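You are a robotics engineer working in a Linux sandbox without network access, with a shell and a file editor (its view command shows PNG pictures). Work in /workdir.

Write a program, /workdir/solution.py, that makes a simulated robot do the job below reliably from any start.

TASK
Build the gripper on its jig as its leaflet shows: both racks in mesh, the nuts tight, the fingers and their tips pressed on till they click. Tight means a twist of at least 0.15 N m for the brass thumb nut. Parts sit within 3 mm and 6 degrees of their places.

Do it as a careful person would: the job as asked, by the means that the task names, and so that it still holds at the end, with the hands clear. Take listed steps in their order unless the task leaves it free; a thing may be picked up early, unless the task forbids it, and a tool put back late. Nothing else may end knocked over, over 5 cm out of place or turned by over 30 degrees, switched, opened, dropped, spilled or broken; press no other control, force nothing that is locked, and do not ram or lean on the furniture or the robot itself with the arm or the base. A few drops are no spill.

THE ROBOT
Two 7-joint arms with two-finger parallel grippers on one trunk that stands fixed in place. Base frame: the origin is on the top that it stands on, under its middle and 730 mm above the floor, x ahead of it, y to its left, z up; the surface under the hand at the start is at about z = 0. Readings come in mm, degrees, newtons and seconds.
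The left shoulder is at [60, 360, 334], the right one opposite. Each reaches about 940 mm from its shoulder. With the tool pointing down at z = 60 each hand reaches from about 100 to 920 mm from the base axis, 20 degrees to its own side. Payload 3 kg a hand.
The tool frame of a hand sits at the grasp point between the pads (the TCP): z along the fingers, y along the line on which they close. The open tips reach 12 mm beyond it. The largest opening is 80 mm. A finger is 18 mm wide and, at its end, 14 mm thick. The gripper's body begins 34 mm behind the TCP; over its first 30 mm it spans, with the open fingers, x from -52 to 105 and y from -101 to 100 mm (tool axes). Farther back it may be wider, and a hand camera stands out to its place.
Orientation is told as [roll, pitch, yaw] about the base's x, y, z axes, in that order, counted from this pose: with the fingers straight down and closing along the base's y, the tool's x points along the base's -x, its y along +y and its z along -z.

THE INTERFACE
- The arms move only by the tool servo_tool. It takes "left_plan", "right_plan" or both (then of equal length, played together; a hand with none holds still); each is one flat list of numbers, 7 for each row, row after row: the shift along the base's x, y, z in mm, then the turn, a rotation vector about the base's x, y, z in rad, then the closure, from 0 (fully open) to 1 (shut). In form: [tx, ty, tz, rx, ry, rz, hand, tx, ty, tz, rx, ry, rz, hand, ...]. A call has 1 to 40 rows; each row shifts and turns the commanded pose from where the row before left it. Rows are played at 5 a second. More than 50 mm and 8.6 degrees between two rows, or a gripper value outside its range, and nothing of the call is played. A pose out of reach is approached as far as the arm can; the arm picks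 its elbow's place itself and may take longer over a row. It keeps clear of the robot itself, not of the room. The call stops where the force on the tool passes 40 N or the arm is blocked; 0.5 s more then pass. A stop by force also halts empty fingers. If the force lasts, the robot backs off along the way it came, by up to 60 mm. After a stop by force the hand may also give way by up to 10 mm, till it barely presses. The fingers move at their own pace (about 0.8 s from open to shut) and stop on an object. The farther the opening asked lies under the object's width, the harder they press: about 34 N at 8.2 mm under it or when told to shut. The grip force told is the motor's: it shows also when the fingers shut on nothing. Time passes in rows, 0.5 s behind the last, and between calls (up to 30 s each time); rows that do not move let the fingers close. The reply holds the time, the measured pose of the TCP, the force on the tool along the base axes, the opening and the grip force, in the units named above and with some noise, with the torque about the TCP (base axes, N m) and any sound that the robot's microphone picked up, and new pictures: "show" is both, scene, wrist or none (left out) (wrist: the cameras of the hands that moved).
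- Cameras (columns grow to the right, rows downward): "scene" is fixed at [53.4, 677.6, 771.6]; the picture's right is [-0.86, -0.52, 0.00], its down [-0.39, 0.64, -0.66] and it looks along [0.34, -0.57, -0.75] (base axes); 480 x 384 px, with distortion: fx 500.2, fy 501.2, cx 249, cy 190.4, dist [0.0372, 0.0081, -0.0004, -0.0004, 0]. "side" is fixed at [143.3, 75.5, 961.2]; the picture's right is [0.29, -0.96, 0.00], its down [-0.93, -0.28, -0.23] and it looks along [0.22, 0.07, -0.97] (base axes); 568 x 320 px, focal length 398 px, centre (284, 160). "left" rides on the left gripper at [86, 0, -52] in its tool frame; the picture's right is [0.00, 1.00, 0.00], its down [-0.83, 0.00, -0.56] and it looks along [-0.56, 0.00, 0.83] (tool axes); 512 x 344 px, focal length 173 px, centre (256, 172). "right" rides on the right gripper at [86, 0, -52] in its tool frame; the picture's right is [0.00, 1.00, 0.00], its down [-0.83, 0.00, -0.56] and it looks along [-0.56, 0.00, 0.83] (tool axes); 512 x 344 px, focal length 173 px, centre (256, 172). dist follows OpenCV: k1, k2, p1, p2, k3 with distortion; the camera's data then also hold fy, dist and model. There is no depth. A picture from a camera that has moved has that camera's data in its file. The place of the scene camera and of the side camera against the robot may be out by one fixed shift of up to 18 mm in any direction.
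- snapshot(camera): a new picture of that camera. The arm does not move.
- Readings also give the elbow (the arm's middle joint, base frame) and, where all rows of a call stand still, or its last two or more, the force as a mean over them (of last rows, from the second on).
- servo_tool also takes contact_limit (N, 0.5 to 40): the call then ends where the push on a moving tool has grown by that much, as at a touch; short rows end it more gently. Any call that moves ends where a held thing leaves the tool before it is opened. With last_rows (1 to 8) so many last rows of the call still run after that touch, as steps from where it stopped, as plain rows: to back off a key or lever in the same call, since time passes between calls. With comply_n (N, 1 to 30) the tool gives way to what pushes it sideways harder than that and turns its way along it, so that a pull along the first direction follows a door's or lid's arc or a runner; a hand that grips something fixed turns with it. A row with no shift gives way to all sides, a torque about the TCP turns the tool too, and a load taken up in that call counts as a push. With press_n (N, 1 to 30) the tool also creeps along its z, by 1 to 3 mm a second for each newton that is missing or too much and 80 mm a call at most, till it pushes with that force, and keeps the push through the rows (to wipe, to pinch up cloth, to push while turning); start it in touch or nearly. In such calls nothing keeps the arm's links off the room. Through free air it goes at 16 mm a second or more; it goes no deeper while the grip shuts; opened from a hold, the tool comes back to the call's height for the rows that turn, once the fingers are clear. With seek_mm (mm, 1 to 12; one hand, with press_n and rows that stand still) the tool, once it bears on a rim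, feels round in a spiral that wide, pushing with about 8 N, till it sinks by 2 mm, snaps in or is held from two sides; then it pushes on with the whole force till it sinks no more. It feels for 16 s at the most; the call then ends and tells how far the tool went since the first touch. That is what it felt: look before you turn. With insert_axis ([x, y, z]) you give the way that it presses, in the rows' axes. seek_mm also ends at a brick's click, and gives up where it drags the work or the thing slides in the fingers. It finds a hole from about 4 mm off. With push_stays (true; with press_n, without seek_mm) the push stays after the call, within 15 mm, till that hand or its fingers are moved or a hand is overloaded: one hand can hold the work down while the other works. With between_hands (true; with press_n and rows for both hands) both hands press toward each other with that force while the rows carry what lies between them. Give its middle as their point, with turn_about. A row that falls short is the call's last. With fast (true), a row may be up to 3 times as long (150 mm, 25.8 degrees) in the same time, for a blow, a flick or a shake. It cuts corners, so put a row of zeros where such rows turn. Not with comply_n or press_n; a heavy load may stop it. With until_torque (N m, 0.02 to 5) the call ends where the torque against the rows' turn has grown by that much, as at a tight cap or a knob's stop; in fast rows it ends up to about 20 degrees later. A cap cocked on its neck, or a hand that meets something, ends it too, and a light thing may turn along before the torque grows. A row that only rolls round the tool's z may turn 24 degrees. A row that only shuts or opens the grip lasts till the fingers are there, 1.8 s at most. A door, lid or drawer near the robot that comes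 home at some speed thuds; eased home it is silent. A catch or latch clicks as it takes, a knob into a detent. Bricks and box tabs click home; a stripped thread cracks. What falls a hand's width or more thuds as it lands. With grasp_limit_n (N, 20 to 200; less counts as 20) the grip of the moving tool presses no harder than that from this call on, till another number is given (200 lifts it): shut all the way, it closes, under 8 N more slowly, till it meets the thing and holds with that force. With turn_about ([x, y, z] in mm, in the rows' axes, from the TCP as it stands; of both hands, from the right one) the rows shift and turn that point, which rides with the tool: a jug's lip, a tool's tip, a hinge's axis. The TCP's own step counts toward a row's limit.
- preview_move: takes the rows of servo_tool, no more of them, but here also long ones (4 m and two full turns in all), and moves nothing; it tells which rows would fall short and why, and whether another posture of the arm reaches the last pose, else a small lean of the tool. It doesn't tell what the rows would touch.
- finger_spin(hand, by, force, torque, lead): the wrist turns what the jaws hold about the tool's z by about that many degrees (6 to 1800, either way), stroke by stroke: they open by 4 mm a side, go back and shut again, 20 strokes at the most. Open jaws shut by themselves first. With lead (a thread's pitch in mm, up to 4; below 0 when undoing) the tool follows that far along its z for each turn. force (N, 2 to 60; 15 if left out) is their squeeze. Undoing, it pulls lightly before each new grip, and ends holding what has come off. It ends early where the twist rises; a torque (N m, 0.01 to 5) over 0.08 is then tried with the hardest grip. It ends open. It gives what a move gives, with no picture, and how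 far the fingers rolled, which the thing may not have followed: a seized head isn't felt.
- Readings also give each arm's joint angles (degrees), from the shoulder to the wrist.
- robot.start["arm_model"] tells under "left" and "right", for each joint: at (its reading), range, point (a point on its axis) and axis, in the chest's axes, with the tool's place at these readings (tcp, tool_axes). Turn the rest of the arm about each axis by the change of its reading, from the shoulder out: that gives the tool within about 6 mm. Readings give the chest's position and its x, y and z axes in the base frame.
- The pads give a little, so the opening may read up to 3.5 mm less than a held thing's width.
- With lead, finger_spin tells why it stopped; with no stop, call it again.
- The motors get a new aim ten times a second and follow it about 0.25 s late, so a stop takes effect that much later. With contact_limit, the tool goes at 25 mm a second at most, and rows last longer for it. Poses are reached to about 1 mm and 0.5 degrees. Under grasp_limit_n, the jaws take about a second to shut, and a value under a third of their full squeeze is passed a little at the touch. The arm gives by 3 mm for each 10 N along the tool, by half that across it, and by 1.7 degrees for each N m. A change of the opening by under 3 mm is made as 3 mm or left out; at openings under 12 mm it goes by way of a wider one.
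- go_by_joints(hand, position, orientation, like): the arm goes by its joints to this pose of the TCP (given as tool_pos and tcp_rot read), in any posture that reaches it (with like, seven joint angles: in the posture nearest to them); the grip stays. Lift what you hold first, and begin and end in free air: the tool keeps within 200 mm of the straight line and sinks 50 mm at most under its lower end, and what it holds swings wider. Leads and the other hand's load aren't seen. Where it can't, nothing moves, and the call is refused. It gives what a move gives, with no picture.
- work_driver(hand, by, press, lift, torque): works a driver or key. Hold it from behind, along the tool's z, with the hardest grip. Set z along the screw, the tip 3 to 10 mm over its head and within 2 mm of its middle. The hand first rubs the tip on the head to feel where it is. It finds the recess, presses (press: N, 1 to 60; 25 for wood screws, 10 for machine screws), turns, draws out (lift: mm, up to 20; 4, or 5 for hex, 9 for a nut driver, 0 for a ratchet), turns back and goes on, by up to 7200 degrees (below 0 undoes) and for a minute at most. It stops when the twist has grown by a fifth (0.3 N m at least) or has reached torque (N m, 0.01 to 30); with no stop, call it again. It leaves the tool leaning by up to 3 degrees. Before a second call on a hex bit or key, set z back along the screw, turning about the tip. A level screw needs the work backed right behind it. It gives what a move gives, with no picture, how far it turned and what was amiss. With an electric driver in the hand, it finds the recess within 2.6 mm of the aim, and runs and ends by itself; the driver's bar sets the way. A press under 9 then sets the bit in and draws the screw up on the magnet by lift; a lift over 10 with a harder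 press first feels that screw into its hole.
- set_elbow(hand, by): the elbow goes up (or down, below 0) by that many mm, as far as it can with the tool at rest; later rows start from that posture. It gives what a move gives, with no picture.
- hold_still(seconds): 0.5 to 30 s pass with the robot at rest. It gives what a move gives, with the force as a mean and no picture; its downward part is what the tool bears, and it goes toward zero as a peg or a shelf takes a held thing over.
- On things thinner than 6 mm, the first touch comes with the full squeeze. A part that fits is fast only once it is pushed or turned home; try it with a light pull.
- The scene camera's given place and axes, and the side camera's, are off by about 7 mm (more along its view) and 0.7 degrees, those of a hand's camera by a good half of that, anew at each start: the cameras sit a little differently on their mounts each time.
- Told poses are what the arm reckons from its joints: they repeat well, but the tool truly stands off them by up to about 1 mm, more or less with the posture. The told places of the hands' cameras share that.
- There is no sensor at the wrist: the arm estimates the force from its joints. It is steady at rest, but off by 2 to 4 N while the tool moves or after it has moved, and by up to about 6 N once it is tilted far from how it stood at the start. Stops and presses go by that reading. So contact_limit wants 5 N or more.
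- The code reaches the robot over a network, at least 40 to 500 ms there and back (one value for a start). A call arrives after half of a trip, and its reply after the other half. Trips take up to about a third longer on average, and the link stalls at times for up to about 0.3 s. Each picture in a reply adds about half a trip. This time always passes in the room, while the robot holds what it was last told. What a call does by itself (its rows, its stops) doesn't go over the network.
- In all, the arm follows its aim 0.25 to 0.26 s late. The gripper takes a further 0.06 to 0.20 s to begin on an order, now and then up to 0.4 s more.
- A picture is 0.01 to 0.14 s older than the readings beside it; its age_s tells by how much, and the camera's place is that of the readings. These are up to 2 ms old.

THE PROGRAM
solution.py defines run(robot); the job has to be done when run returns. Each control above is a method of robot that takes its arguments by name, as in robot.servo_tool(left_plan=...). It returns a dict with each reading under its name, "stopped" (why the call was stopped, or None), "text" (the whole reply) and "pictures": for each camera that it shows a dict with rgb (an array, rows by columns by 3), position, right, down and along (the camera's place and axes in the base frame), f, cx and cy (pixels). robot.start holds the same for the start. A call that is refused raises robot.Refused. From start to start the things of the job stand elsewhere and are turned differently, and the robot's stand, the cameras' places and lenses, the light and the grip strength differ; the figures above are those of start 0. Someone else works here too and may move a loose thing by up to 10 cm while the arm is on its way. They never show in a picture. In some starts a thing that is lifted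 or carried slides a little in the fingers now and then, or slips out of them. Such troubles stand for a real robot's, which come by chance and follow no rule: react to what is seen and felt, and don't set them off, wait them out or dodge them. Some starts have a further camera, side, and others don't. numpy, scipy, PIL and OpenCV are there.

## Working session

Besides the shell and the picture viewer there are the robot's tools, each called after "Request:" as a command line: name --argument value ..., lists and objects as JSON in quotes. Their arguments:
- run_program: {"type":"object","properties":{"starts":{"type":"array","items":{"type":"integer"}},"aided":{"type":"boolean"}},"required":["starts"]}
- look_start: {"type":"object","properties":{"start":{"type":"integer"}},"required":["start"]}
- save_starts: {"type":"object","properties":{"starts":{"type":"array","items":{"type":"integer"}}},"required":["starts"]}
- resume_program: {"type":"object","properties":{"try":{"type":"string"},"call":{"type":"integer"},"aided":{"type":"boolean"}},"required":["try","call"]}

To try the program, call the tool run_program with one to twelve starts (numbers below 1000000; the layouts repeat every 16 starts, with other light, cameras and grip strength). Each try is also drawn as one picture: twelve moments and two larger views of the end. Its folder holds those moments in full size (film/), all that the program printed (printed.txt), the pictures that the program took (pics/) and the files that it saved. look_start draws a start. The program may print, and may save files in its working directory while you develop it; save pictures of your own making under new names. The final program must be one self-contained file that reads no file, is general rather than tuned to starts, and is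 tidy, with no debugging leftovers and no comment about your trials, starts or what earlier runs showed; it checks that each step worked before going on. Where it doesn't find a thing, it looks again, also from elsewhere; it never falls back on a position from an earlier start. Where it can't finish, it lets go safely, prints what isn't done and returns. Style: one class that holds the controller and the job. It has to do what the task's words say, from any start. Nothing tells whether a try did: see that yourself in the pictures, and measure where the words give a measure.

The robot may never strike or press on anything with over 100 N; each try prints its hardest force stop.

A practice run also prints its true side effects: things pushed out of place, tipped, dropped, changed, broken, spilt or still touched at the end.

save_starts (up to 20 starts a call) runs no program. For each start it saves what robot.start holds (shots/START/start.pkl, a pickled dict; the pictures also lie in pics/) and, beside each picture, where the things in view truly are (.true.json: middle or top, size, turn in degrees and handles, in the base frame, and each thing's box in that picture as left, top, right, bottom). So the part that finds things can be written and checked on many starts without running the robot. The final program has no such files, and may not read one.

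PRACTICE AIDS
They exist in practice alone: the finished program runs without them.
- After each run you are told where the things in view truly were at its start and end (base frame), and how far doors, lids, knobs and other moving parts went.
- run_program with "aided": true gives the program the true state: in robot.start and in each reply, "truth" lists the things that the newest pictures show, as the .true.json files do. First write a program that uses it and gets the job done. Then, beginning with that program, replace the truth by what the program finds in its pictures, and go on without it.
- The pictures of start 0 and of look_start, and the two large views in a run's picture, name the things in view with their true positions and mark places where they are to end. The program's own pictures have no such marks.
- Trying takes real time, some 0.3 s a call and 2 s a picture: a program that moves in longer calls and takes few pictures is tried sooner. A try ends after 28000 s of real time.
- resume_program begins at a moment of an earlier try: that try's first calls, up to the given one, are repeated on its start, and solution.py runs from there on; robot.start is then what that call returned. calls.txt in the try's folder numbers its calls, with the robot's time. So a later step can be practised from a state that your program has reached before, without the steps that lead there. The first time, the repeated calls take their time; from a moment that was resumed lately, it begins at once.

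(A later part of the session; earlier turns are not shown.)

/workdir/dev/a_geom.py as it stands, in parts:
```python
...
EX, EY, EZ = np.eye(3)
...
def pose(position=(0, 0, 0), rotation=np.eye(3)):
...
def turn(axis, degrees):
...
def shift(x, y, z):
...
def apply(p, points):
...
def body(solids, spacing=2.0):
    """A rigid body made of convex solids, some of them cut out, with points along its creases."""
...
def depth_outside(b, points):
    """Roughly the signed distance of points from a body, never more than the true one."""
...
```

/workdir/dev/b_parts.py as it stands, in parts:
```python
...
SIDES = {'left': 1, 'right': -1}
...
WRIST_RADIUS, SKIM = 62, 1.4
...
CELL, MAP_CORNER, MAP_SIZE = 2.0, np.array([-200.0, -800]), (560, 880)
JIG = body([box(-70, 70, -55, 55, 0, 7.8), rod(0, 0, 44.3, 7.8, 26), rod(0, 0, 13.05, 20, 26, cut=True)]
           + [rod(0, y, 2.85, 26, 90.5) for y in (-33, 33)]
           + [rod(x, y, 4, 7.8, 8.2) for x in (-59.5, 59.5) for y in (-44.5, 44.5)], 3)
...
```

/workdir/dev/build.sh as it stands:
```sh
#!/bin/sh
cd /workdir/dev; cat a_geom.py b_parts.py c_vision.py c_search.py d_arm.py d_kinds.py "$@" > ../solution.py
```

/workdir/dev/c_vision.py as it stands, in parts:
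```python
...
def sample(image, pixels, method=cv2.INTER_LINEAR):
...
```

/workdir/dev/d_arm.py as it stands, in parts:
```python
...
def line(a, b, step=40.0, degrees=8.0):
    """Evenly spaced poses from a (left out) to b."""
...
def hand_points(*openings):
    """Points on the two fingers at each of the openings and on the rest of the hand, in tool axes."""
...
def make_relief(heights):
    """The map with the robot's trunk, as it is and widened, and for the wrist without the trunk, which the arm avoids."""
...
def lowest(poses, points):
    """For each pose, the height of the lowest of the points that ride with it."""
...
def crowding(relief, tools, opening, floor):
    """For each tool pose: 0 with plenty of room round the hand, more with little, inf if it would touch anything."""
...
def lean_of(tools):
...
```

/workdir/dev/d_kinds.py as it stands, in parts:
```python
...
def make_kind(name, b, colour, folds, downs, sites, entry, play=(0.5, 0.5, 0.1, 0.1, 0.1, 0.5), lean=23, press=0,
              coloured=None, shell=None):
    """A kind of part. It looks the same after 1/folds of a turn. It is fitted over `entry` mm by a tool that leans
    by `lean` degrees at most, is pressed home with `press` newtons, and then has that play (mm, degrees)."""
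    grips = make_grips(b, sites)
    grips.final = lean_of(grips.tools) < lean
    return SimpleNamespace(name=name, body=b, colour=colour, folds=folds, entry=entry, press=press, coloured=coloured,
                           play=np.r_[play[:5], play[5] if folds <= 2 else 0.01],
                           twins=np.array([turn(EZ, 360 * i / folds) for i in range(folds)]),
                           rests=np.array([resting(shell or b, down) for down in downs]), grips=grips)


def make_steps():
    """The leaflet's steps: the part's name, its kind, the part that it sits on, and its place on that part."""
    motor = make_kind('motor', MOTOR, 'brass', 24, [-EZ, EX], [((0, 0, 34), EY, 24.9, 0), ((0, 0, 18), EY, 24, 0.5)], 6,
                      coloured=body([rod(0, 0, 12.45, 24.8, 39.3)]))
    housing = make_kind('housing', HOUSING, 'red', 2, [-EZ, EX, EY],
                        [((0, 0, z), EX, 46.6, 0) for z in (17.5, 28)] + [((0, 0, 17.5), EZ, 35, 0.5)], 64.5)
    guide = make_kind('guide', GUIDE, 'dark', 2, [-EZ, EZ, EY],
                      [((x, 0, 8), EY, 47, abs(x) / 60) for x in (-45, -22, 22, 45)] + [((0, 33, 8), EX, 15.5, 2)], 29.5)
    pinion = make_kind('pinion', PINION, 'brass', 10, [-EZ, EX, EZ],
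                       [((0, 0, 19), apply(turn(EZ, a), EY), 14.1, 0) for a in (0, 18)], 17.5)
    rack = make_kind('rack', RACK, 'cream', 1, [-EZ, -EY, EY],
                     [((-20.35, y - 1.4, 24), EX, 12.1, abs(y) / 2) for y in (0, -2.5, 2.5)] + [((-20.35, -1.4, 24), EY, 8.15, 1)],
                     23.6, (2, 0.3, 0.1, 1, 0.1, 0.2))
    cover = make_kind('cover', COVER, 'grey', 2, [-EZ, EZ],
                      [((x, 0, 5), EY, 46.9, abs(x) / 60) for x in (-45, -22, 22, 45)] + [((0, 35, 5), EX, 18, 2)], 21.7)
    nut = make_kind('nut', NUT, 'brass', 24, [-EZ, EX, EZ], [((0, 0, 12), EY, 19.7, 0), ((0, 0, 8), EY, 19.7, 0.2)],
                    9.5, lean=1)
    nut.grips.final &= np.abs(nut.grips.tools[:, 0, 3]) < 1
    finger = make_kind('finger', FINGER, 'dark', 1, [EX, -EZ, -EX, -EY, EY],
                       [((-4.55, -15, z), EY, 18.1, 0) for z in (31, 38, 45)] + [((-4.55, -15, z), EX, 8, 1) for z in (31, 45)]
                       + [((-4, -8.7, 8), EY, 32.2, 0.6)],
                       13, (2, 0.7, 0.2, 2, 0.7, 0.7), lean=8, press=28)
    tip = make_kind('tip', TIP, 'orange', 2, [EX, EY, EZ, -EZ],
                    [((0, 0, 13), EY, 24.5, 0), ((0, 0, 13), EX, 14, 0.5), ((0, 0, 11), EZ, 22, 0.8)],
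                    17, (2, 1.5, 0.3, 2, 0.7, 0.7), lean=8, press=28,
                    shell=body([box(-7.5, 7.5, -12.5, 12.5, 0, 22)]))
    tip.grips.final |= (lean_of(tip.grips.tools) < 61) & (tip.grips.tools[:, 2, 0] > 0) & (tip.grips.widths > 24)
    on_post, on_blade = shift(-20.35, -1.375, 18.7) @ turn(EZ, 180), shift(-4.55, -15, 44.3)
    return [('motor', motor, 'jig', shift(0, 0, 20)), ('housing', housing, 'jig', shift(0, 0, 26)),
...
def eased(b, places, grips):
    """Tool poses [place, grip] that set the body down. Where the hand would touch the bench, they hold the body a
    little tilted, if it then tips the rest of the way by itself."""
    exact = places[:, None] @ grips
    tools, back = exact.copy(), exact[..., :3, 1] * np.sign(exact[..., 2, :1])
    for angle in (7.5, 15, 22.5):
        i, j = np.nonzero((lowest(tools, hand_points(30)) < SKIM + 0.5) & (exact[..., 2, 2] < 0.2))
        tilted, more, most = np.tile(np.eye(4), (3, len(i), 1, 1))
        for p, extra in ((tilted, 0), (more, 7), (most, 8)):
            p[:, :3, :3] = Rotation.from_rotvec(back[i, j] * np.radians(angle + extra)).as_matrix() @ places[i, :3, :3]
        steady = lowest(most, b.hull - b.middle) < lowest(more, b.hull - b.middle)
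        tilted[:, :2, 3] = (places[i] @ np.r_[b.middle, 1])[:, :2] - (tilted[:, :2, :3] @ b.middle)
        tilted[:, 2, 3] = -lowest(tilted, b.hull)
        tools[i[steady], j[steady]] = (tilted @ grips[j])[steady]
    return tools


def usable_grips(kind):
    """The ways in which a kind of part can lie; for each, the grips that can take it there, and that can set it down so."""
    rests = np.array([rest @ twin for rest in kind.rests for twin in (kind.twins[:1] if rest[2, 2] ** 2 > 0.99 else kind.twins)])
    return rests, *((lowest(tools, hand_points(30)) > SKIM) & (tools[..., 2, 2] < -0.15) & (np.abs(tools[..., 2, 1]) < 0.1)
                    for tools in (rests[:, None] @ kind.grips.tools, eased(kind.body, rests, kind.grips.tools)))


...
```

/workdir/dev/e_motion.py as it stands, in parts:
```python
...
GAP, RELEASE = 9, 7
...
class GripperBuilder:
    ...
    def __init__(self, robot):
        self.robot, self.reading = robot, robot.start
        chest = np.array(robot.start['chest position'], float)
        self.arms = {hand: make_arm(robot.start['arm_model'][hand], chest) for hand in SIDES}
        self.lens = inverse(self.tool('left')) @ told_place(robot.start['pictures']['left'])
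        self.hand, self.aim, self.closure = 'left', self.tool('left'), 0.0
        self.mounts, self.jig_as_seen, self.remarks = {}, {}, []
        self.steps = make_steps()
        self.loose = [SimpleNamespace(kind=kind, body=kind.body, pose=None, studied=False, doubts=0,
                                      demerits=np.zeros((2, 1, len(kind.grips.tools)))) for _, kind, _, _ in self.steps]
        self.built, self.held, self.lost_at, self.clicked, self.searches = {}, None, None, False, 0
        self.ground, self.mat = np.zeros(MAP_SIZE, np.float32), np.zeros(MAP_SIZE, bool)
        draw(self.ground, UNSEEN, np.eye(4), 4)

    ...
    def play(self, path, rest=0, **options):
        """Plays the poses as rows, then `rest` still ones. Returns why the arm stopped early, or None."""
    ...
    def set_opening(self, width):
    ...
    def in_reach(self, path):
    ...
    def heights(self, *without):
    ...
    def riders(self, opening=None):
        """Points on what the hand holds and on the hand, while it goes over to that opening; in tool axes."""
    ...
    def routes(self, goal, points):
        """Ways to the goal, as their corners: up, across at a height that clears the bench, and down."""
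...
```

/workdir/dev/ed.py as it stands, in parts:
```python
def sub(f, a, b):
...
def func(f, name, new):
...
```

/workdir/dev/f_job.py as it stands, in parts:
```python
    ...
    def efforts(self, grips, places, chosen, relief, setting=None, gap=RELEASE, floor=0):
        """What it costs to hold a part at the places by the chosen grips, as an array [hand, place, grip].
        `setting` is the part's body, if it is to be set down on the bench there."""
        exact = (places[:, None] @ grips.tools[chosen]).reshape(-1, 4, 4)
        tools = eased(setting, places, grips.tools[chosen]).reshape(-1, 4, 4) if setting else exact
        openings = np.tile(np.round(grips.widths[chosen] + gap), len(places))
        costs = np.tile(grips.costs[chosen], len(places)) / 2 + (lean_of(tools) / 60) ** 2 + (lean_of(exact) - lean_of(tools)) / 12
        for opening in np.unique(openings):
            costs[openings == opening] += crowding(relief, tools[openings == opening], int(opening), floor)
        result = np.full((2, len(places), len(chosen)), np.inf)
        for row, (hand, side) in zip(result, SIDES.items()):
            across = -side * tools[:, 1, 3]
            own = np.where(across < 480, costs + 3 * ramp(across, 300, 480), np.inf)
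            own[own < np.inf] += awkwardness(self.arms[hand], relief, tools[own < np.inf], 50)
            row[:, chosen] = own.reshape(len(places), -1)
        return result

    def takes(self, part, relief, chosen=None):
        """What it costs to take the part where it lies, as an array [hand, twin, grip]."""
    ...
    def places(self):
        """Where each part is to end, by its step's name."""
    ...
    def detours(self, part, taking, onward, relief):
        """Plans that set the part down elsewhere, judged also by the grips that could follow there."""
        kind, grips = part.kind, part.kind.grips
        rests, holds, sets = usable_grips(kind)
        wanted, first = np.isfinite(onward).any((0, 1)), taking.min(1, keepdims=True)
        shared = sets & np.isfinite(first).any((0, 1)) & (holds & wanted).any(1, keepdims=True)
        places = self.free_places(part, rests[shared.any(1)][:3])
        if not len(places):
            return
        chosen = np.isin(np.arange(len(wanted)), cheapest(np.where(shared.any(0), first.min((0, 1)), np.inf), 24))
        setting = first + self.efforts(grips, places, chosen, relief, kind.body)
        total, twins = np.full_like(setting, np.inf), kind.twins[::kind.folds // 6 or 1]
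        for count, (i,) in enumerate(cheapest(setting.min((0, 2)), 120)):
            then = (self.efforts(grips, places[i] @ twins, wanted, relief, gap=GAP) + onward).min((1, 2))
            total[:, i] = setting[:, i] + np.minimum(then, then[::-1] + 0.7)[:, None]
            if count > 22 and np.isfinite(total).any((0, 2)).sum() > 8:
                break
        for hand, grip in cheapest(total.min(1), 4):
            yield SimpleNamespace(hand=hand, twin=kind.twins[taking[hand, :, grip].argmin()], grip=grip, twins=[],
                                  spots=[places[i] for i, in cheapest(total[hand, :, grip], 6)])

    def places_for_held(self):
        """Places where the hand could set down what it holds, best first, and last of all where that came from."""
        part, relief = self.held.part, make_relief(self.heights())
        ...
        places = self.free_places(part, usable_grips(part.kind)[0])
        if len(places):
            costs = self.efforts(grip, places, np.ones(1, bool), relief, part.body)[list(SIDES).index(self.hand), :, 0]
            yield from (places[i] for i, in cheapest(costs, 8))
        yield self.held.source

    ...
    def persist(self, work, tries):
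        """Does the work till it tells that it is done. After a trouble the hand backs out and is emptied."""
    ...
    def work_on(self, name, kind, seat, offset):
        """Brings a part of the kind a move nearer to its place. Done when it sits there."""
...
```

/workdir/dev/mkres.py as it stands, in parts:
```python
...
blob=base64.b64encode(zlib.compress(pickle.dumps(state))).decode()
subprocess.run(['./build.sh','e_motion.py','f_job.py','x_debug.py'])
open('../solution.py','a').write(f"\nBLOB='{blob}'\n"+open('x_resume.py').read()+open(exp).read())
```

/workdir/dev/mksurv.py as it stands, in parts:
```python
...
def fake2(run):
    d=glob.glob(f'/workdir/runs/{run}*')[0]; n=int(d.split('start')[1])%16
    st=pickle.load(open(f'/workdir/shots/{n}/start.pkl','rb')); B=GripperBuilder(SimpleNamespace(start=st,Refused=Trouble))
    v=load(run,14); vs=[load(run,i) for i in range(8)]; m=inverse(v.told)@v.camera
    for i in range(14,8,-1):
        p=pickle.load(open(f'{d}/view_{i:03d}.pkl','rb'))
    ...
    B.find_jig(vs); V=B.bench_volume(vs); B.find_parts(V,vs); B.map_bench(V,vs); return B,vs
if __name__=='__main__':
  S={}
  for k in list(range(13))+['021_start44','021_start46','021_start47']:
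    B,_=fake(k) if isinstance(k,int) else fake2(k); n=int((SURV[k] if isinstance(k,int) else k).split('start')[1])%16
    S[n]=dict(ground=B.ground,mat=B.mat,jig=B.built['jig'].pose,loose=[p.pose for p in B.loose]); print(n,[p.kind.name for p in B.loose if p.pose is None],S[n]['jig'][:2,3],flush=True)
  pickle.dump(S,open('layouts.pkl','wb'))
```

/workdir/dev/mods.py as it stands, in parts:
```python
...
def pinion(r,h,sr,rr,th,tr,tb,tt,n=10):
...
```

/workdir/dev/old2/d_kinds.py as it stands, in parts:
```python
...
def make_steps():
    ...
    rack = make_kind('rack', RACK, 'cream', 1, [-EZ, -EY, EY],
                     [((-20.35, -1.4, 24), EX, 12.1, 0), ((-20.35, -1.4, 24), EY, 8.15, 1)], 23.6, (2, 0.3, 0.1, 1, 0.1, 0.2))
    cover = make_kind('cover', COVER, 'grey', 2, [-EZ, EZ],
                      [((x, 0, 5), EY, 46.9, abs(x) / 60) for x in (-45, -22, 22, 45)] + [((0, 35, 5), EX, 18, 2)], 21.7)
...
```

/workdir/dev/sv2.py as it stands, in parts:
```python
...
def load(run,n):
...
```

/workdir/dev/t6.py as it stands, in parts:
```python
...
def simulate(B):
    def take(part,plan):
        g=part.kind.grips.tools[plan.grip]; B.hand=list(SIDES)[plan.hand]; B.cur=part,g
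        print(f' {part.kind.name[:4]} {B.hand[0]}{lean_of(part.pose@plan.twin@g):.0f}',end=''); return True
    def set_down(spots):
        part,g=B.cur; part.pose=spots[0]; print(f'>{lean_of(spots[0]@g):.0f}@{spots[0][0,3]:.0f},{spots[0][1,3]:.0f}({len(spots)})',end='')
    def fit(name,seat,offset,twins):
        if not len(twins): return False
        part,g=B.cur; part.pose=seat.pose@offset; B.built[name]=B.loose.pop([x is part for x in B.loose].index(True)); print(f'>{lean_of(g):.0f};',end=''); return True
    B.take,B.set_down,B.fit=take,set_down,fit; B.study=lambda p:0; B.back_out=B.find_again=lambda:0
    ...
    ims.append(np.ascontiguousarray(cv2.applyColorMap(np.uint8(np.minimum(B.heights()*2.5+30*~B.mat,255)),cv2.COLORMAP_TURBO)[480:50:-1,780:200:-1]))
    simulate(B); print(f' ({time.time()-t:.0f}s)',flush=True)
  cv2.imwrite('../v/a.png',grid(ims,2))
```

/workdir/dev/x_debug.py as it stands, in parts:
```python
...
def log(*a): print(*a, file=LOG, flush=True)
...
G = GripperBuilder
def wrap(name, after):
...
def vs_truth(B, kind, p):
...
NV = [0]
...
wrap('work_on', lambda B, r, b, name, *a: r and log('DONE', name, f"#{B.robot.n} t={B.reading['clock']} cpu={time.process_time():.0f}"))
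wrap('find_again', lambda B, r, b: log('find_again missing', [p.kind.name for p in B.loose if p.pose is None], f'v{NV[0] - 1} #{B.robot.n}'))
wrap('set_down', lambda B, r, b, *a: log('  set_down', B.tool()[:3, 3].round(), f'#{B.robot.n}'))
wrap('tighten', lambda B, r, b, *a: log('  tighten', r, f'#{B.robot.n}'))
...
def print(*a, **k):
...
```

```bash
cd /workdir/dev; sed -i 's/for i in range(14,8,-1):/for i in range(14,110):/; s/^  S={}/  S=pickle.load(open("layouts.pkl","rb"))/; s/list(range(13))+\[/[/' mksurv.py; python mksurv.py; cat > t10.py <<'E'
# t10.py layouts... [env KINDS, REST]: planning from fallen poses
from t6 import *
S=pickle.load(open('layouts.pkl','rb')); STEPS=make_steps(); make_steps=lambda:STEPS
def builder(n):
    st=pickle.load(open(f'/workdir/shots/{n}/start.pkl','rb')); G=GripperBuilder; G.__init__.__globals__['make_steps']=make_steps
    B=G(SimpleNamespace(start=st,Refused=Trouble)); s=S[n]; B.ground,B.mat=s['ground'],s['mat']; B.built['jig']=SimpleNamespace(body=JIG,pose=s['jig'])
    for p,q in zip(B.loose,s['loose']): p.pose=q
    def take(part,plan):
        g=part.kind.grips.tools[plan.grip]; B.hand=list(SIDES)[plan.hand]; B.cur=part,g
        print(f' {B.hand[0]}{lean_of(part.pose@plan.twin@g):.0f}',end=''); return True
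    def set_down(spots):
        part,g=B.cur; part.pose=spots[0]; e=eased(part.body,spots[0][None],g[None])[0,0]; d=lean_of(spots[0]@g)-lean_of(e)
        print(f'>{lean_of(e):.0f}'+(f'+{d:.0f}' if d>1 else '')+f'@{spots[0][0,3]:.0f},{spots[0][1,3]:.0f}',end='')
    def fit(name,seat,offset,twins):
        if not len(twins): return False
        part,g=B.cur; part.pose=seat.pose@offset; B.built[name]=B.loose.pop([x is part for x in B.loose].index(True)); print(f'>{lean_of(g):.0f};',end=''); return True
    B.take,B.set_down,B.fit=take,set_down,fit; B.study=lambda p:0; B.back_out=B.find_again=lambda:0; B.lose=lambda *a:0
    return B
if __name__=='__main__':
  rng=np.random.default_rng(int(os.environ.get('SEED',0)))
  for n in map(int,sys.argv[1:]):
    if os.environ.get('ALL'):
        B=builder(n); t=time.time(); print(n,end=' '); B.persist(B.make_room,6); print(' |',end='')
        for step in B.steps:
            print('',step[1].name[:3],end='')
            if not B.persist(lambda:B.work_on(*step),4): print('FAIL'); break
        print(f' ({time.time()-t:.0f}s)',flush=True); continue
    for i,step in enumerate(STEPS):
        kind=step[1]
        if step[0].startswith('first') or kind.name not in os.environ.get('KINDS','motor housing pinion rack nut finger tip'): continue
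        for r,rest in enumerate(kind.rests):
            if r==0: continue
            B=builder(n); pl=B.places()
            for s in STEPS[:i]: p=B.loose.pop(0); p.pose=pl[s[0]]; B.built[s[0]]=p
            part=B.loose[0]; part.pose=None
            room=CELL*cv2.distanceTransform(np.uint8(B.mat&(make_relief(B.heights()).bare==0)),cv2.DIST_L2,3); spots=MAP_CORNER+CELL*(np.moveaxis(np.indices(MAP_SIZE),0,-1)+0.5)
            ok=spots[(room>kind.body.radius+3)&(np.linalg.norm(spots-pl['jig'][:2,3],axis=2)<230)]; xy=ok[rng.integers(len(ok))]
            part.pose=shift(*xy,0)@turn(EZ,rng.uniform(0,360))@shift(*-apply(rest,kind.body.middle)[:2],0)@rest
            t=time.time(); print(n,kind.name,r,(xy-pl['jig'][:2,3]).round(),end=':')
            import io,contextlib; buf=io.StringIO()
            with contextlib.redirect_stdout(buf): res=B.persist(lambda:B.work_on(*step),5)
            print(buf.getvalue().split('Trying')[0],'' if res else 'FAIL',f'({time.time()-t:.0f}s)',flush=True)
E
(ALL=1 python t10.py 12 14 15 > /tmp/a.txt 2>&1 &) ; timeout 500 python t10.py 0 12; cat /tmp/a.txt
```

```text
12 [] [347.31  73.89]
14 [] [395.84 125.87]
15 [] [396.82 175.6 ]
0 motor 1 [ 91. 156.]: l8>8@479,311 l45>45@469,421 l7>7;  (9s)
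0 housing 1 [ 25. 226.]: l23>67@474,404 l52>38@459,395 l0>0;  (5s)
0 housing 2 [-197.  114.]: r45>45@199,-9 r0>0;  (2s)
0 pinion 1 [-217.  -58.]: FAIL (5s)
0 pinion 2 [-81. 150.]: FAIL (5s)
0 rack 1 [-41. 176.]: FAIL (3s)
0 rack 2 [-63. 106.]: FAIL (3s)
0 nut 1 [117. 104.]: FAIL (5s)
0 nut 2 [-81.  56.]: r22>37@230,163 r0>0@230,163 r0>0@230,163 r0>0@230,163 r0>0@230,163 FAIL (38s)
0 finger 1 [ 67. 108.]: l8>8;  (0s)
0 finger 2 [ 63. 120.]: FAIL (3s)
0 finger 3 [-165.  -14.]: r31>60@243,249 r0>0;  (5s)
0 finger 4 [-193.  116.]: FAIL (2s)
0 tip 1 [-113.   66.]: FAIL (3s)
0 tip 2 [-223.   16.]: FAIL (4s)
0 tip 3 [-167.   54.]: r0>0;  (1s)
12 motor 1 [-106. -137.]: r23>67@217,-39 r8>8;  (4s)
12 housing 1 [ 22. 139.]: l23>67@290,-96 l38>52@305,-105 l0>0;  (5s)
12 housing 2 [ 52. 211.]: l23>67@399,237 r0>0;  (2s)
12 pinion 1 [122. -49.]: FAIL (5s)
12 pinion 2 [ 56. 207.]: FAIL (5s)
12 rack 1 [-10. 137.]: FAIL (4s)
12 rack 2 [ -36. -217.]: l8>15@177,-11 FAIL (7s)
12 nut 1 [44. 95.]: FAIL (4s)
12 nut 2 [ -64. -197.]: FAIL (8s)
12 finger 1 [ -76. -123.]: l8>8;  (0s)
12 finger 2 [-62. 191.]: FAIL (2s)
12 finger 3 [-112.  113.]: r1>9@197,209 r24>68@375,243 r0>0;  (7s)
12 finger 4 [  -0. -149.]: l1>1@275,-63 l31>75@213,-49 l8>8;  (7s)
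12 tip 1 [-22. 159.]: FAIL (4s)
12 tip 2 [-108.  -33.]: FAIL (3s)
12 tip 3 [  94. -189.]: l15>15;  (0s)
12  | mot r0>0; hou r0>0; gui r0>0; pin r0>0; rac r0>0; rac l22>22; cov l0>0; nut l0>0; nut l0>0; fin l18>26@195,-52 l27>75@217,-65 l0>0; fin l18>18@187,-48 l34>68@208,-57 l8>8; tip l7>8@198,2 l30>60; tip r23>45@126,108 r30>60; (24s)
14  | mot l7>7; hou l0>0; gui r0>0; pin r0>0; rac l23>22; rac r0>0; cov r0>0; nut r22>22@249,201 r0>0; nut r0>0; fin r34>68@289,277 r0>0; fin r33>33@307,-12 r34>68@321,-39 r0>0; tip r8>7@244,192 r30>60; tip r0>0@299,-32 l30>60; (35s)
15  | mot l7>8; hou l0>0; gui l22>23; pin r0>0; rac r0>0; rac r0>0; cov r0>0; nut r15>15@247,237 r0>0; nut r23>45@167,227 r0>0; fin r3>3@401,32 r34>68@419,17 r0>0; fin r3>3@149,228 r34>68@243,259 r0>0; tip r23>22@174,122 r30>60; tip r7>8@246,104 l30>60; (39s)
```

```bash
cd /workdir/dev; cat > u3.py <<'E'
from lab import *
K={k.name:k for _,k,_,_ in make_steps()}
for name in sys.argv[1:]:
    k=K[name]; rests,holds,sets=usable_grips(k)
    idx=np.array([i for i,r in enumerate(k.rests) for _ in (k.twins[:1] if r[2,2]**2>.99 else k.twins)])
    print(name,len(k.grips.tools),'grips; rest z-axes',k.rests[:,2,2].round(2))
    for a in range(len(k.rests)):
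        h=holds[idx==a].any(0); print('  from',a,'holds',h.sum(),'final',(h&k.grips.final).sum(),'to',[(int((h&holds[idx==b].any(0)).sum()),int((h&sets[idx==b].any(0)).sum())) for b in range(len(k.rests))])
E
python u3.py pinion rack nut finger tip
```

```text
pinion 332 grips; rest z-axes [ 1.   -0.23 -1.  ]
  from 0 holds 164 final 96 to [(164, 164), (0, 0), (0, 0)]
  from 1 holds 0 final 0 to [(0, 0), (0, 0), (0, 0)]
  from 2 holds 0 final 0 to [(0, 0), (0, 0), (0, 0)]
rack 1264 grips; rest z-axes [ 1.   -0.   -0.11]
  from 0 holds 507 final 274 to [(507, 502), (0, 0), (0, 0)]
  from 1 holds 28 final 0 to [(0, 0), (28, 26), (0, 0)]
  from 2 holds 33 final 0 to [(0, 0), (0, 0), (33, 33)]
nut 960 grips; rest z-axes [ 1.  0. -1.]
  from 0 holds 124 final 6 to [(124, 118), (0, 0), (0, 0)]
  from 1 holds 168 final 0 to [(0, 0), (168, 156), (0, 0)]
  from 2 holds 44 final 0 to [(0, 0), (0, 0), (44, 42)]
finger 1968 grips; rest z-axes [-0.21  1.   -0.01 -0.02 -0.28]
  from 0 holds 238 final 0 to [(238, 234), (2, 2), (0, 0), (0, 0), (0, 0)]
  from 1 holds 767 final 146 to [(2, 2), (767, 767), (0, 2), (13, 15), (4, 4)]
  from 2 holds 10 final 0 to [(0, 0), (0, 0), (10, 10), (0, 0), (0, 0)]
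  from 3 holds 87 final 0 to [(0, 0), (13, 13), (0, 0), (87, 87), (0, 0)]
  from 4 holds 148 final 0 to [(0, 0), (4, 4), (0, 0), (0, 0), (148, 147)]
tip 1440 grips; rest z-axes [ 0.  0. -1.  1.]
  from 0 holds 160 final 2 to [(160, 152), (0, 0), (0, 0), (0, 0)]
  from 1 holds 336 final 0 to [(0, 0), (336, 328), (0, 0), (0, 0)]
  from 2 holds 108 final 0 to [(0, 0), (0, 0), (108, 106), (0, 0)]
  from 3 holds 176 final 88 to [(0, 0), (0, 0), (0, 0), (176, 170)]
```

```bash
cd /workdir/dev; python - <<'E'
from ed import *
f='d_kinds.py'
sub(f,"exact[..., :3, 1] * np.sign(exact[..., 2, :1])","-exact[..., :3, 1] * np.sign(exact[..., 2, :1])")
sub(f,"(np.abs(tools[..., 2, 1]) < 0.1)","(np.abs(tools[..., 2, 1]) < 0.13)")
sub(f,"""[((0, 0, 19), apply(turn(EZ, a), EY), 14.1, 0) for a in (0, 18)], 17.5)
""","""[((0, 0, z), apply(turn(EZ, a), EY), *rest) for a in (0, 18) for z, *rest in ((19, 14.1, 0), (5, 22.5, 2))], 17.5)
    pinion.grips.final &= pinion.grips.widths < 20
""")
E
python u3.py pinion rack nut finger tip
```

```text
pinion 1292 grips; rest z-axes [ 1.   -0.23 -1.  ]
  from 0 holds 184 final 96 to [(184, 184), (0, 8), (0, 0)]
  from 1 holds 78 final 0 to [(0, 0), (78, 78), (4, 30)]
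  from 2 holds 252 final 0 to [(0, 0), (4, 74), (252, 252)]
rack 1264 grips; rest z-axes [ 1.   -0.   -0.11]
  from 0 holds 507 final 274 to [(507, 507), (0, 76), (0, 51)]
  from 1 holds 28 final 0 to [(0, 2), (28, 28), (0, 0)]
  from 2 holds 33 final 0 to [(0, 0), (0, 0), (33, 29)]
nut 960 grips; rest z-axes [ 1.  0. -1.]
  from 0 holds 124 final 6 to [(124, 124), (0, 8), (0, 0)]
  from 1 holds 168 final 0 to [(0, 14), (168, 168), (0, 4)]
  from 2 holds 44 final 0 to [(0, 0), (0, 6), (44, 44)]
finger 1968 grips; rest z-axes [-0.21  1.   -0.01 -0.02 -0.28]
  from 0 holds 238 final 0 to [(238, 236), (2, 11), (0, 0), (0, 0), (0, 0)]
  from 1 holds 767 final 146 to [(2, 110), (767, 767), (0, 149), (13, 103), (4, 73)]
  from 2 holds 10 final 0 to [(0, 0), (0, 0), (10, 10), (0, 0), (0, 0)]
  from 3 holds 87 final 0 to [(0, 0), (13, 31), (0, 0), (87, 87), (0, 0)]
  from 4 holds 148 final 0 to [(0, 0), (4, 36), (0, 0), (0, 0), (148, 148)]
tip 1440 grips; rest z-axes [ 0.  0. -1.  1.]
  from 0 holds 160 final 2 to [(160, 160), (0, 8), (0, 4), (0, 12)]
  from 1 holds 336 final 0 to [(0, 40), (336, 336), (0, 26), (0, 38)]
  from 2 holds 108 final 0 to [(0, 6), (0, 18), (108, 106), (0, 0)]
  from 3 holds 176 final 88 to [(0, 22), (0, 40), (0, 0), (176, 176)]
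```

```bash
cd /workdir/dev; python - <<'E'
from ed import *
f='d_kinds.py'
func(f,'eased','''
def eased(kind, places, grips):
    """Tool poses [place, grip] that set a part down. Where the hand would touch the bench, they hold the part a
    little tilted, if it then tips the rest of the way by itself."""
    exact, hull = places[:, None] @ grips, kind.body.hull - kind.centre
    tools, back = exact.copy(), -exact[..., :3, 1] * np.sign(exact[..., 2, :1])
    for angle in (7.5, 15, 22.5, 30):
        i, j = np.nonzero((lowest(tools, hand_points(30)) < SKIM + 0.5) & (exact[..., 2, 2] < 0.2))
        tilted, more, most = np.tile(np.eye(4), (3, len(i), 1, 1))
        for p, extra in ((tilted, 0), (more, 7), (most, 8)):
            p[:, :3, :3] = Rotation.from_rotvec(back[i, j] * np.radians(angle + extra)).as_matrix() @ places[i, :3, :3]
        steady = lowest(most, hull) < lowest(more, hull)
        tilted[:, :3, 3] = np.c_[(places[i] @ np.r_[kind.centre, 1])[:, :2], -lowest(tilted, hull)]
        tools[i[steady], j[steady]] = (tilted @ shift(*-kind.centre) @ grips[j])[steady]
    return tools
''')
sub(f,"eased(kind.body, rests","eased(kind, rests")
sub(f,"""    return SimpleNamespace(name=name, body=b, colour=colour, folds=folds, entry=entry, press=press, coloured=coloured,
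""","""    cloud = np.random.default_rng(0).uniform(b.hull.min(0), b.hull.max(0), (9000, 3))
    return SimpleNamespace(name=name, body=b, colour=colour, folds=folds, entry=entry, press=press, coloured=coloured,
                           centre=cloud[depth_outside(b, cloud) < 0].mean(0),
""")
sub(f,"((19, 14.1, 0), (5, 22.5, 2))","((19, 14.1, 0), (21.5, 14.1, 0.7), (5, 22.5, 2))")
sub(f,"[((-20.35, y - 1.4, 24), EX, 12.1, abs(y) / 2) for y in (0, -2.5, 2.5)] + [((-20.35, -1.4, 24), EY, 8.15, 1)],",
 "[((-20.35, -1.4, 24), EX, 12.1, 0), ((-20.35, -1.4, 24), EY, 8.15, 1)]\n                     + [((-20.35, y, 27), EX, 12.1, 1.2) for y in (-3.9, 1.1)],")
sub(f,"+ [((-4, -8.7, 8), EY, 32.2, 0.6)],","+ [((-4, -8.7, 8), EY, 32.2, 0.6), ((-2, -15, 38), EY, 18.1, 0.8)],")
f='f_job.py'
sub(f,"relief, kind.body)","relief, kind)"); sub(f,"relief, part.body)","relief, part.kind)"); sub(f,"eased(part.body,","eased(part.kind,")
sub(f,"`setting` is the part's body,","`setting` is the part's kind,")
sub('t10.py',"eased(part.body,","eased(part.kind,")
E
python u3.py pinion rack nut finger tip; (python t10.py 12 > /tmp/a.txt 2>&1 &) ; timeout 500 python t10.py 0; sleep 15; cat /tmp/a.txt
```

```text
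pinion 1860 grips; rest z-axes [ 1.   -0.23 -1.  ]
  from 0 holds 396 final 208 to [(396, 396), (0, 54), (0, 0)]
  from 1 holds 78 final 0 to [(0, 0), (78, 78), (4, 20)]
  from 2 holds 252 final 0 to [(0, 0), (4, 94), (252, 252)]
rack 1366 grips; rest z-axes [ 1.   -0.   -0.11]
  from 0 holds 541 final 278 to [(541, 541), (1, 136), (0, 106)]
  from 1 holds 34 final 0 to [(1, 3), (34, 34), (0, 0)]
  from 2 holds 43 final 0 to [(0, 2), (0, 0), (43, 39)]
nut 960 grips; rest z-axes [ 1.  0. -1.]
  from 0 holds 124 final 6 to [(124, 124), (0, 8), (0, 0)]
  from 1 holds 168 final 0 to [(0, 30), (168, 168), (0, 18)]
  from 2 holds 44 final 0 to [(0, 0), (0, 6), (44, 44)]
finger 2320 grips; rest z-axes [-0.21  1.   -0.01 -0.02 -0.28]
  from 0 holds 273 final 0 to [(273, 271), (2, 29), (0, 0), (0, 0), (0, 0)]
  from 1 holds 927 final 176 to [(2, 205), (927, 927), (3, 260), (13, 129), (4, 97)]
  from 2 holds 48 final 0 to [(0, 0), (3, 7), (48, 48), (0, 0), (0, 0)]
  from 3 holds 87 final 0 to [(0, 0), (13, 31), (0, 0), (87, 87), (0, 0)]
  from 4 holds 148 final 0 to [(0, 0), (4, 63), (0, 0), (0, 0), (148, 148)]
tip 1440 grips; rest z-axes [ 0.  0. -1.  1.]
  from 0 holds 160 final 2 to [(160, 160), (0, 8), (0, 4), (0, 6)]
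  from 1 holds 336 final 0 to [(0, 72), (336, 336), (0, 48), (0, 58)]
  from 2 holds 108 final 0 to [(0, 18), (0, 23), (108, 106), (0, 0)]
  from 3 holds 176 final 88 to [(0, 40), (0, 62), (0, 0), (176, 176)]
0 motor 1 [ 91. 156.]: l8>8@475,452 l39>38+15@469,421 l7>7;  (10s)
0 housing 1 [ 25. 226.]: l23>67@474,404 l52>38@459,395 l0>0;  (5s)
0 housing 2 [-197.  114.]: r38>52@199,-9 r0>0;  (3s)
0 pinion 1 [-217.  -58.]: l12>12@198,47 r15>15@238,195 r3>3@221,312 FAIL (34s)
0 pinion 2 [-81. 150.]: r7>8@243,249 r0>0@243,249 r0>0@243,249 r0>0@243,249 r0>0@243,249 FAIL (89s)
0 rack 1 [-41. 176.]: l45>38+8@379,339 l23>23;  (6s)
0 rack 2 [-63. 106.]: FAIL (2s)
0 nut 1 [117. 104.]: r15>15@259,255 r23>53+15@203,187 r0>0;  (7s)
0 nut 2 [-81.  56.]: r45>23+22@259,255 r23>53+15@203,187 r0>0;  (6s)
0 finger 1 [ 67. 108.]: l8>8;  (0s)
0 finger 2 [ 63. 120.]: l46>45@195,115 r7>7;  (4s)
0 finger 3 [-165.  -14.]: r39>38+15@255,245 r0>0;  (5s)
0 finger 4 [-193.  116.]: FAIL (2s)
0 tip 1 [-113.   66.]: r23>37+30@253,95 r0>0;  (3s)
0 tip 2 [-223.   16.]: r8>52+30@301,18 l30>60;  (3s)
0 tip 3 [-167.   54.]: r0>0;  (0s)
12 motor 1 [ 48. 187.]: l15>67+8@217,-39 l7>7;  (5s)
12 housing 1 [ 24. 223.]: r22>68@399,220 l53>37@305,-105 l0>0;  (5s)
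12 housing 2 [-114.   55.]: r52>52@384,246 r23>60+7@399,237 r0>0;  (4s)
12 pinion 1 [-204.  -93.]: l7>8@296,-100 FAIL (19s)
12 pinion 2 [ -52. -129.]: l8>7@221,-117 l0>0@221,-117 l0>0@221,-117 l0>0@221,-117 l0>0@221,-117 FAIL (105s)
12 rack 1 [-30. 109.]: r45>38+7@227,209 r0>0;  (6s)
12 rack 2 [-42. 139.]: l51>37+7@299,-91 l0>0;  (6s)
12 nut 1 [112.  49.]: l15>15@293,-98 l23>52+15@299,-93 l0>0;  (6s)
12 nut 2 [-74.  29.]: r45>23+22@235,211 r15>53+22@383,239 r0>0;  (6s)
12 finger 1 [ 46. 171.]: l8>8;  (0s)
12 finger 2 [ 42. 113.]: r46>45@219,213 r0>0;  (4s)
12 finger 3 [-156.  -77.]: r46>45@231,217 r7>7;  (4s)
12 finger 4 [-186.   25.]: l16>67+23@287,-83 l8>8;  (5s)
12 tip 1 [-116.   51.]: r45>30+15@251,219 r0>0;  (4s)
12 tip 2 [-222.  -11.]: r30>30+30@251,-84 r30>60;  (2s)
12 tip 3 [-168.    7.]: l15>15;  (0s)
```

```bash
cd /workdir/dev; sed -i 's/(5, 22.5, 2))/(8.5, 22.5, 2))/' d_kinds.py; python u3.py pinion; cat >> t10.py <<'E'
            if not res:
                rel=make_relief(B.heights(part)); g=kind.grips; T=(part.pose@kind.twins[:,None]@g.tools).reshape(-1,4,4); W=np.tile(g.widths,kind.folds)
                free=make_relief(np.zeros(MAP_SIZE,np.float32)); 
                c=lambda r:sum(np.isfinite(crowding(r,T[W==w],int(round(w+GAP)),0)).sum() for w in np.unique(W))
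                print('   takes',np.isfinite(B.takes(part,rel)).sum((1,2)),'crowd ok',c(rel),'of',c(free),'near',[(p.kind.name,int(np.linalg.norm(p.pose[:2,3]-xy))) for p in B.loose[1:] if np.linalg.norm(p.pose[:2,3]-xy)<90])
E
(KINDS="pinion rack finger" SEED=1 python t10.py 4 9 > /tmp/a.txt 2>&1 &) ; KINDS="pinion rack finger" SEED=2 timeout 500 python t10.py 0 5; sleep 15; cat /tmp/a.txt
```

```text
pinion 1860 grips; rest z-axes [ 1.   -0.23 -1.  ]
  from 0 holds 480 final 208 to [(480, 480), (0, 54), (0, 0)]
  from 1 holds 74 final 0 to [(0, 2), (74, 74), (2, 18)]
  from 2 holds 204 final 0 to [(0, 0), (2, 74), (204, 204)]
0 pinion 1 [81. 64.]: FAIL (12s)
   takes [0 0] crowd ok 0 of 74 near [('rack', 41)]
0 pinion 2 [-149.  140.]: r23>40+15@195,178 r44>30+30@203,187 r0>0;  (44s)
0 rack 1 [-109.  128.]: r0>0@189,179 r30>60@251,253 r0>0;  (5s)
0 rack 2 [-197.  -30.]: r1>1@235,253 r29>60+8@125,169 r15>15;  (8s)
0 finger 1 [109. 166.]: l8>8;  (0s)
0 finger 2 [-161. -164.]: r31>60@195,191 r0>0;  (4s)
0 finger 3 [-159.   58.]: r1>6@281,253 r16>75@203,178 r0>0;  (9s)
0 finger 4 [ -9. 228.]: l31>75@263,78 r0>0;  (5s)
5 pinion 1 [ 30. 110.]: l11>11@330,-19 r44>30+30@273,251 r0>0;  (43s)
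5 pinion 2 [-82. 142.]: r23>40+15@201,244 r44>30+30@273,251 r0>0;  (43s)
5 rack 1 [-142.  124.]: r23>60+8@273,251 r0>0;  (6s)
5 rack 2 [ -40. -136.]: FAIL (3s)
   takes [0 0] crowd ok 0 of 43 near []
5 finger 1 [ -90. -166.]: l8>8;  (0s)
5 finger 2 [ -86. -198.]: l46>45@293,-11 l0>0;  (4s)
5 finger 3 [-22. 180.]: r16>68+8@265,247 r0>0;  (5s)
5 finger 4 [-46. 208.]: l31>75@281,-15 l8>8;  (5s)
4 pinion 1 [-54. 111.]: r11>11@155,228 r44>30+30@159,217 r0>0;  (36s)
4 pinion 2 [-42.  99.]: l22>40+15@290,-95 l44>30+30@125,-105 l15>15;  (31s)
4 rack 1 [ 64. 129.]: l8>8@285,-97 l23>60+8@291,239 r0>0;  (7s)
4 rack 2 [104. 179.]: FAIL (2s)
   takes [0 0] crowd ok 0 of 43 near []
4 finger 1 [-130.   97.]: r0>0;  (0s)
4 finger 2 [  64. -213.]: l38>45+8@313,-81 l0>0;  (4s)
4 finger 3 [-190.   15.]: r9>68+15@320,239 r0>0;  (4s)
4 finger 4 [-212.   77.]: r16>67+23@130,203 r0>0;  (5s)
9 pinion 1 [ 91. 210.]: l25>25@439,532 l44>30+30@435,543 l22>22;  (32s)
9 pinion 2 [-111.  -24.]: r22>40+15@195,224 r44>30+30@187,215 r0>0;  (32s)
9 rack 1 [-175.   90.]: r30>60@261,225 r0>0;  (6s)
9 rack 2 [ -95. -116.]: l51>37+8@461,487 l23>23;  (6s)
9 finger 1 [ 79. 192.]: l7>7;  (0s)
9 finger 2 [-165.   94.]: FAIL (3s)
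   takes [0 0] crowd ok 8 of 8 near []
9 finger 3 [-201.   58.]: FAIL (2s)
   takes [0 0] crowd ok 0 of 0 near []
9 finger 4 [-149.  132.]: l54>45+7@213,173 r0>0;  (5s)
```

```bash
cd /workdir/dev; python - <<'E'
from ed import *
f='d_kinds.py'
sub(f,"+ [((-20.35, y, 27), EX, 12.1, 1.2) for y in (-3.9, 1.1)],","+ [((-20.35, y, 27), EX, 12.1, 1.2) for y in (-3.9, 1.1)] + [((3, 0, 4.75), EZ, 9.5, 2)],")
sub(f,"((-2, -15, 38), EY, 18.1, 0.8)],","((-2, -15, 38), EY, 18.1, 0.8), ((-3, -15, 30.6), EZ, 61.3, 2)],")
E
python u3.py rack finger; cat > x_drop.py <<'E'
import random
_travel = G.travel
DROPS = {}
def travel(self, goal, onward=(), opening=None):
    if not DROPS:
        random.seed(int(abs(self.robot.start['left_tool_pos'][0] * 10 + self.robot.start['pictures']['left']['rgb'].sum()) % 9973))
        DROPS.update({k: 1 for k in random.sample(['motor', 'pinion', 'rack', 'nut', 'finger', 'tip', 'guide', 'cover', 'pinion', 'rack', 'nut', 'tip'], 4)}); log('DROPS', DROPS)
    if self.held and DROPS.get(self.held.part.kind.name) and np.linalg.norm(goal[:2, 3] - self.aim[:2, 3]) > 60:
        for corners in self.routes(goal, self.riders()):
            if self.in_reach(corners):
                DROPS[self.held.part.kind.name] = 0
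                path = [p for a, b in zip([self.aim] + corners, corners[:-1]) for p in line(a, b, 30, 7)]
                self.play(path[:random.randint(2, max(2, len(path) * 2 // 3))])
                log('DROP', self.held.part.kind.name, self.aim[:3, 3], 'jig', self.built['jig'].pose[:2, 3]); self.set_opening(self.held.width + 12); self.set_opening(0)
                break
    return _travel(self, goal, onward, opening)
G.travel = travel
E
python - <<'E'
s=open('/workdir/dev/x_debug.py').read()
s=s.replace("wrap('find_again', lambda B, r, b: log('find_again missing', [p.kind.name for p in B.loose if p.pose is None], f'v{NV[0] - 1} #{B.robot.n}'))",
"wrap('find_again', lambda B, r, b: log('find_again missing', [p.kind.name for p in B.loose if p.pose is None], f'v{NV[0] - 1} #{B.robot.n}'))\nwrap('tell_rest', lambda B, r, b, part: log('  rest', part.kind.name, part.pose[:3, 3].round(), part.pose[2, :3].round(2), vs_truth(B, part.kind, part.pose)))")
open('/workdir/dev/x_debug.py','w').write(s)
E
./build.sh e_motion.py f_job.py x_debug.py x_drop.py; ALL=1 python t10.py 3
```

```text
rack 1722 grips; rest z-axes [ 1.   -0.   -0.11]
  from 0 holds 541 final 278 to [(541, 541), (1, 136), (0, 106)]
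  from 1 holds 48 final 0 to [(1, 3), (48, 48), (0, 0)]
  from 2 holds 43 final 0 to [(0, 2), (0, 0), (43, 39)]
finger 2800 grips; rest z-axes [-0.21  1.   -0.01 -0.02 -0.28]
  from 0 holds 273 final 0 to [(273, 271), (2, 29), (0, 0), (0, 0), (0, 0)]
  from 1 holds 927 final 176 to [(2, 205), (927, 927), (3, 260), (13, 129), (4, 97)]
  from 2 holds 70 final 0 to [(0, 0), (3, 7), (70, 70), (0, 0), (0, 0)]
  from 3 holds 141 final 0 to [(0, 0), (13, 31), (0, 7), (141, 139), (0, 0)]
  from 4 holds 148 final 0 to [(0, 0), (4, 63), (0, 0), (0, 0), (148, 148)]
3  l19>19@318,25 | mot l7>8; hou l0>0; gui r7>7; pin r7>7; rac l0>0; rac r8>7; cov r0>0; nut r0>0; nut r0>0; fin r34>68@225,299 r8>8; fin r34>68@225,299 r8>8; tip r30>60; tip l30>60; (30s)
```

```bash
cd /workdir/dev; sed -i 's/\[((3, 0, 4.75), EZ, 9.5, 2)\]/[((3, y, 4.75), EZ, 9.5, 2) for y in (0, -3)]/' d_kinds.py; python u3.py rack; ./build.sh e_motion.py f_job.py x_debug.py x_drop.py
```

```text
rack 2076 grips; rest z-axes [ 1.   -0.   -0.11]
  from 0 holds 541 final 278 to [(541, 541), (1, 136), (0, 106)]
  from 1 holds 48 final 0 to [(1, 3), (48, 48), (0, 0)]
  from 2 holds 57 final 0 to [(0, 2), (0, 0), (57, 53)]
```

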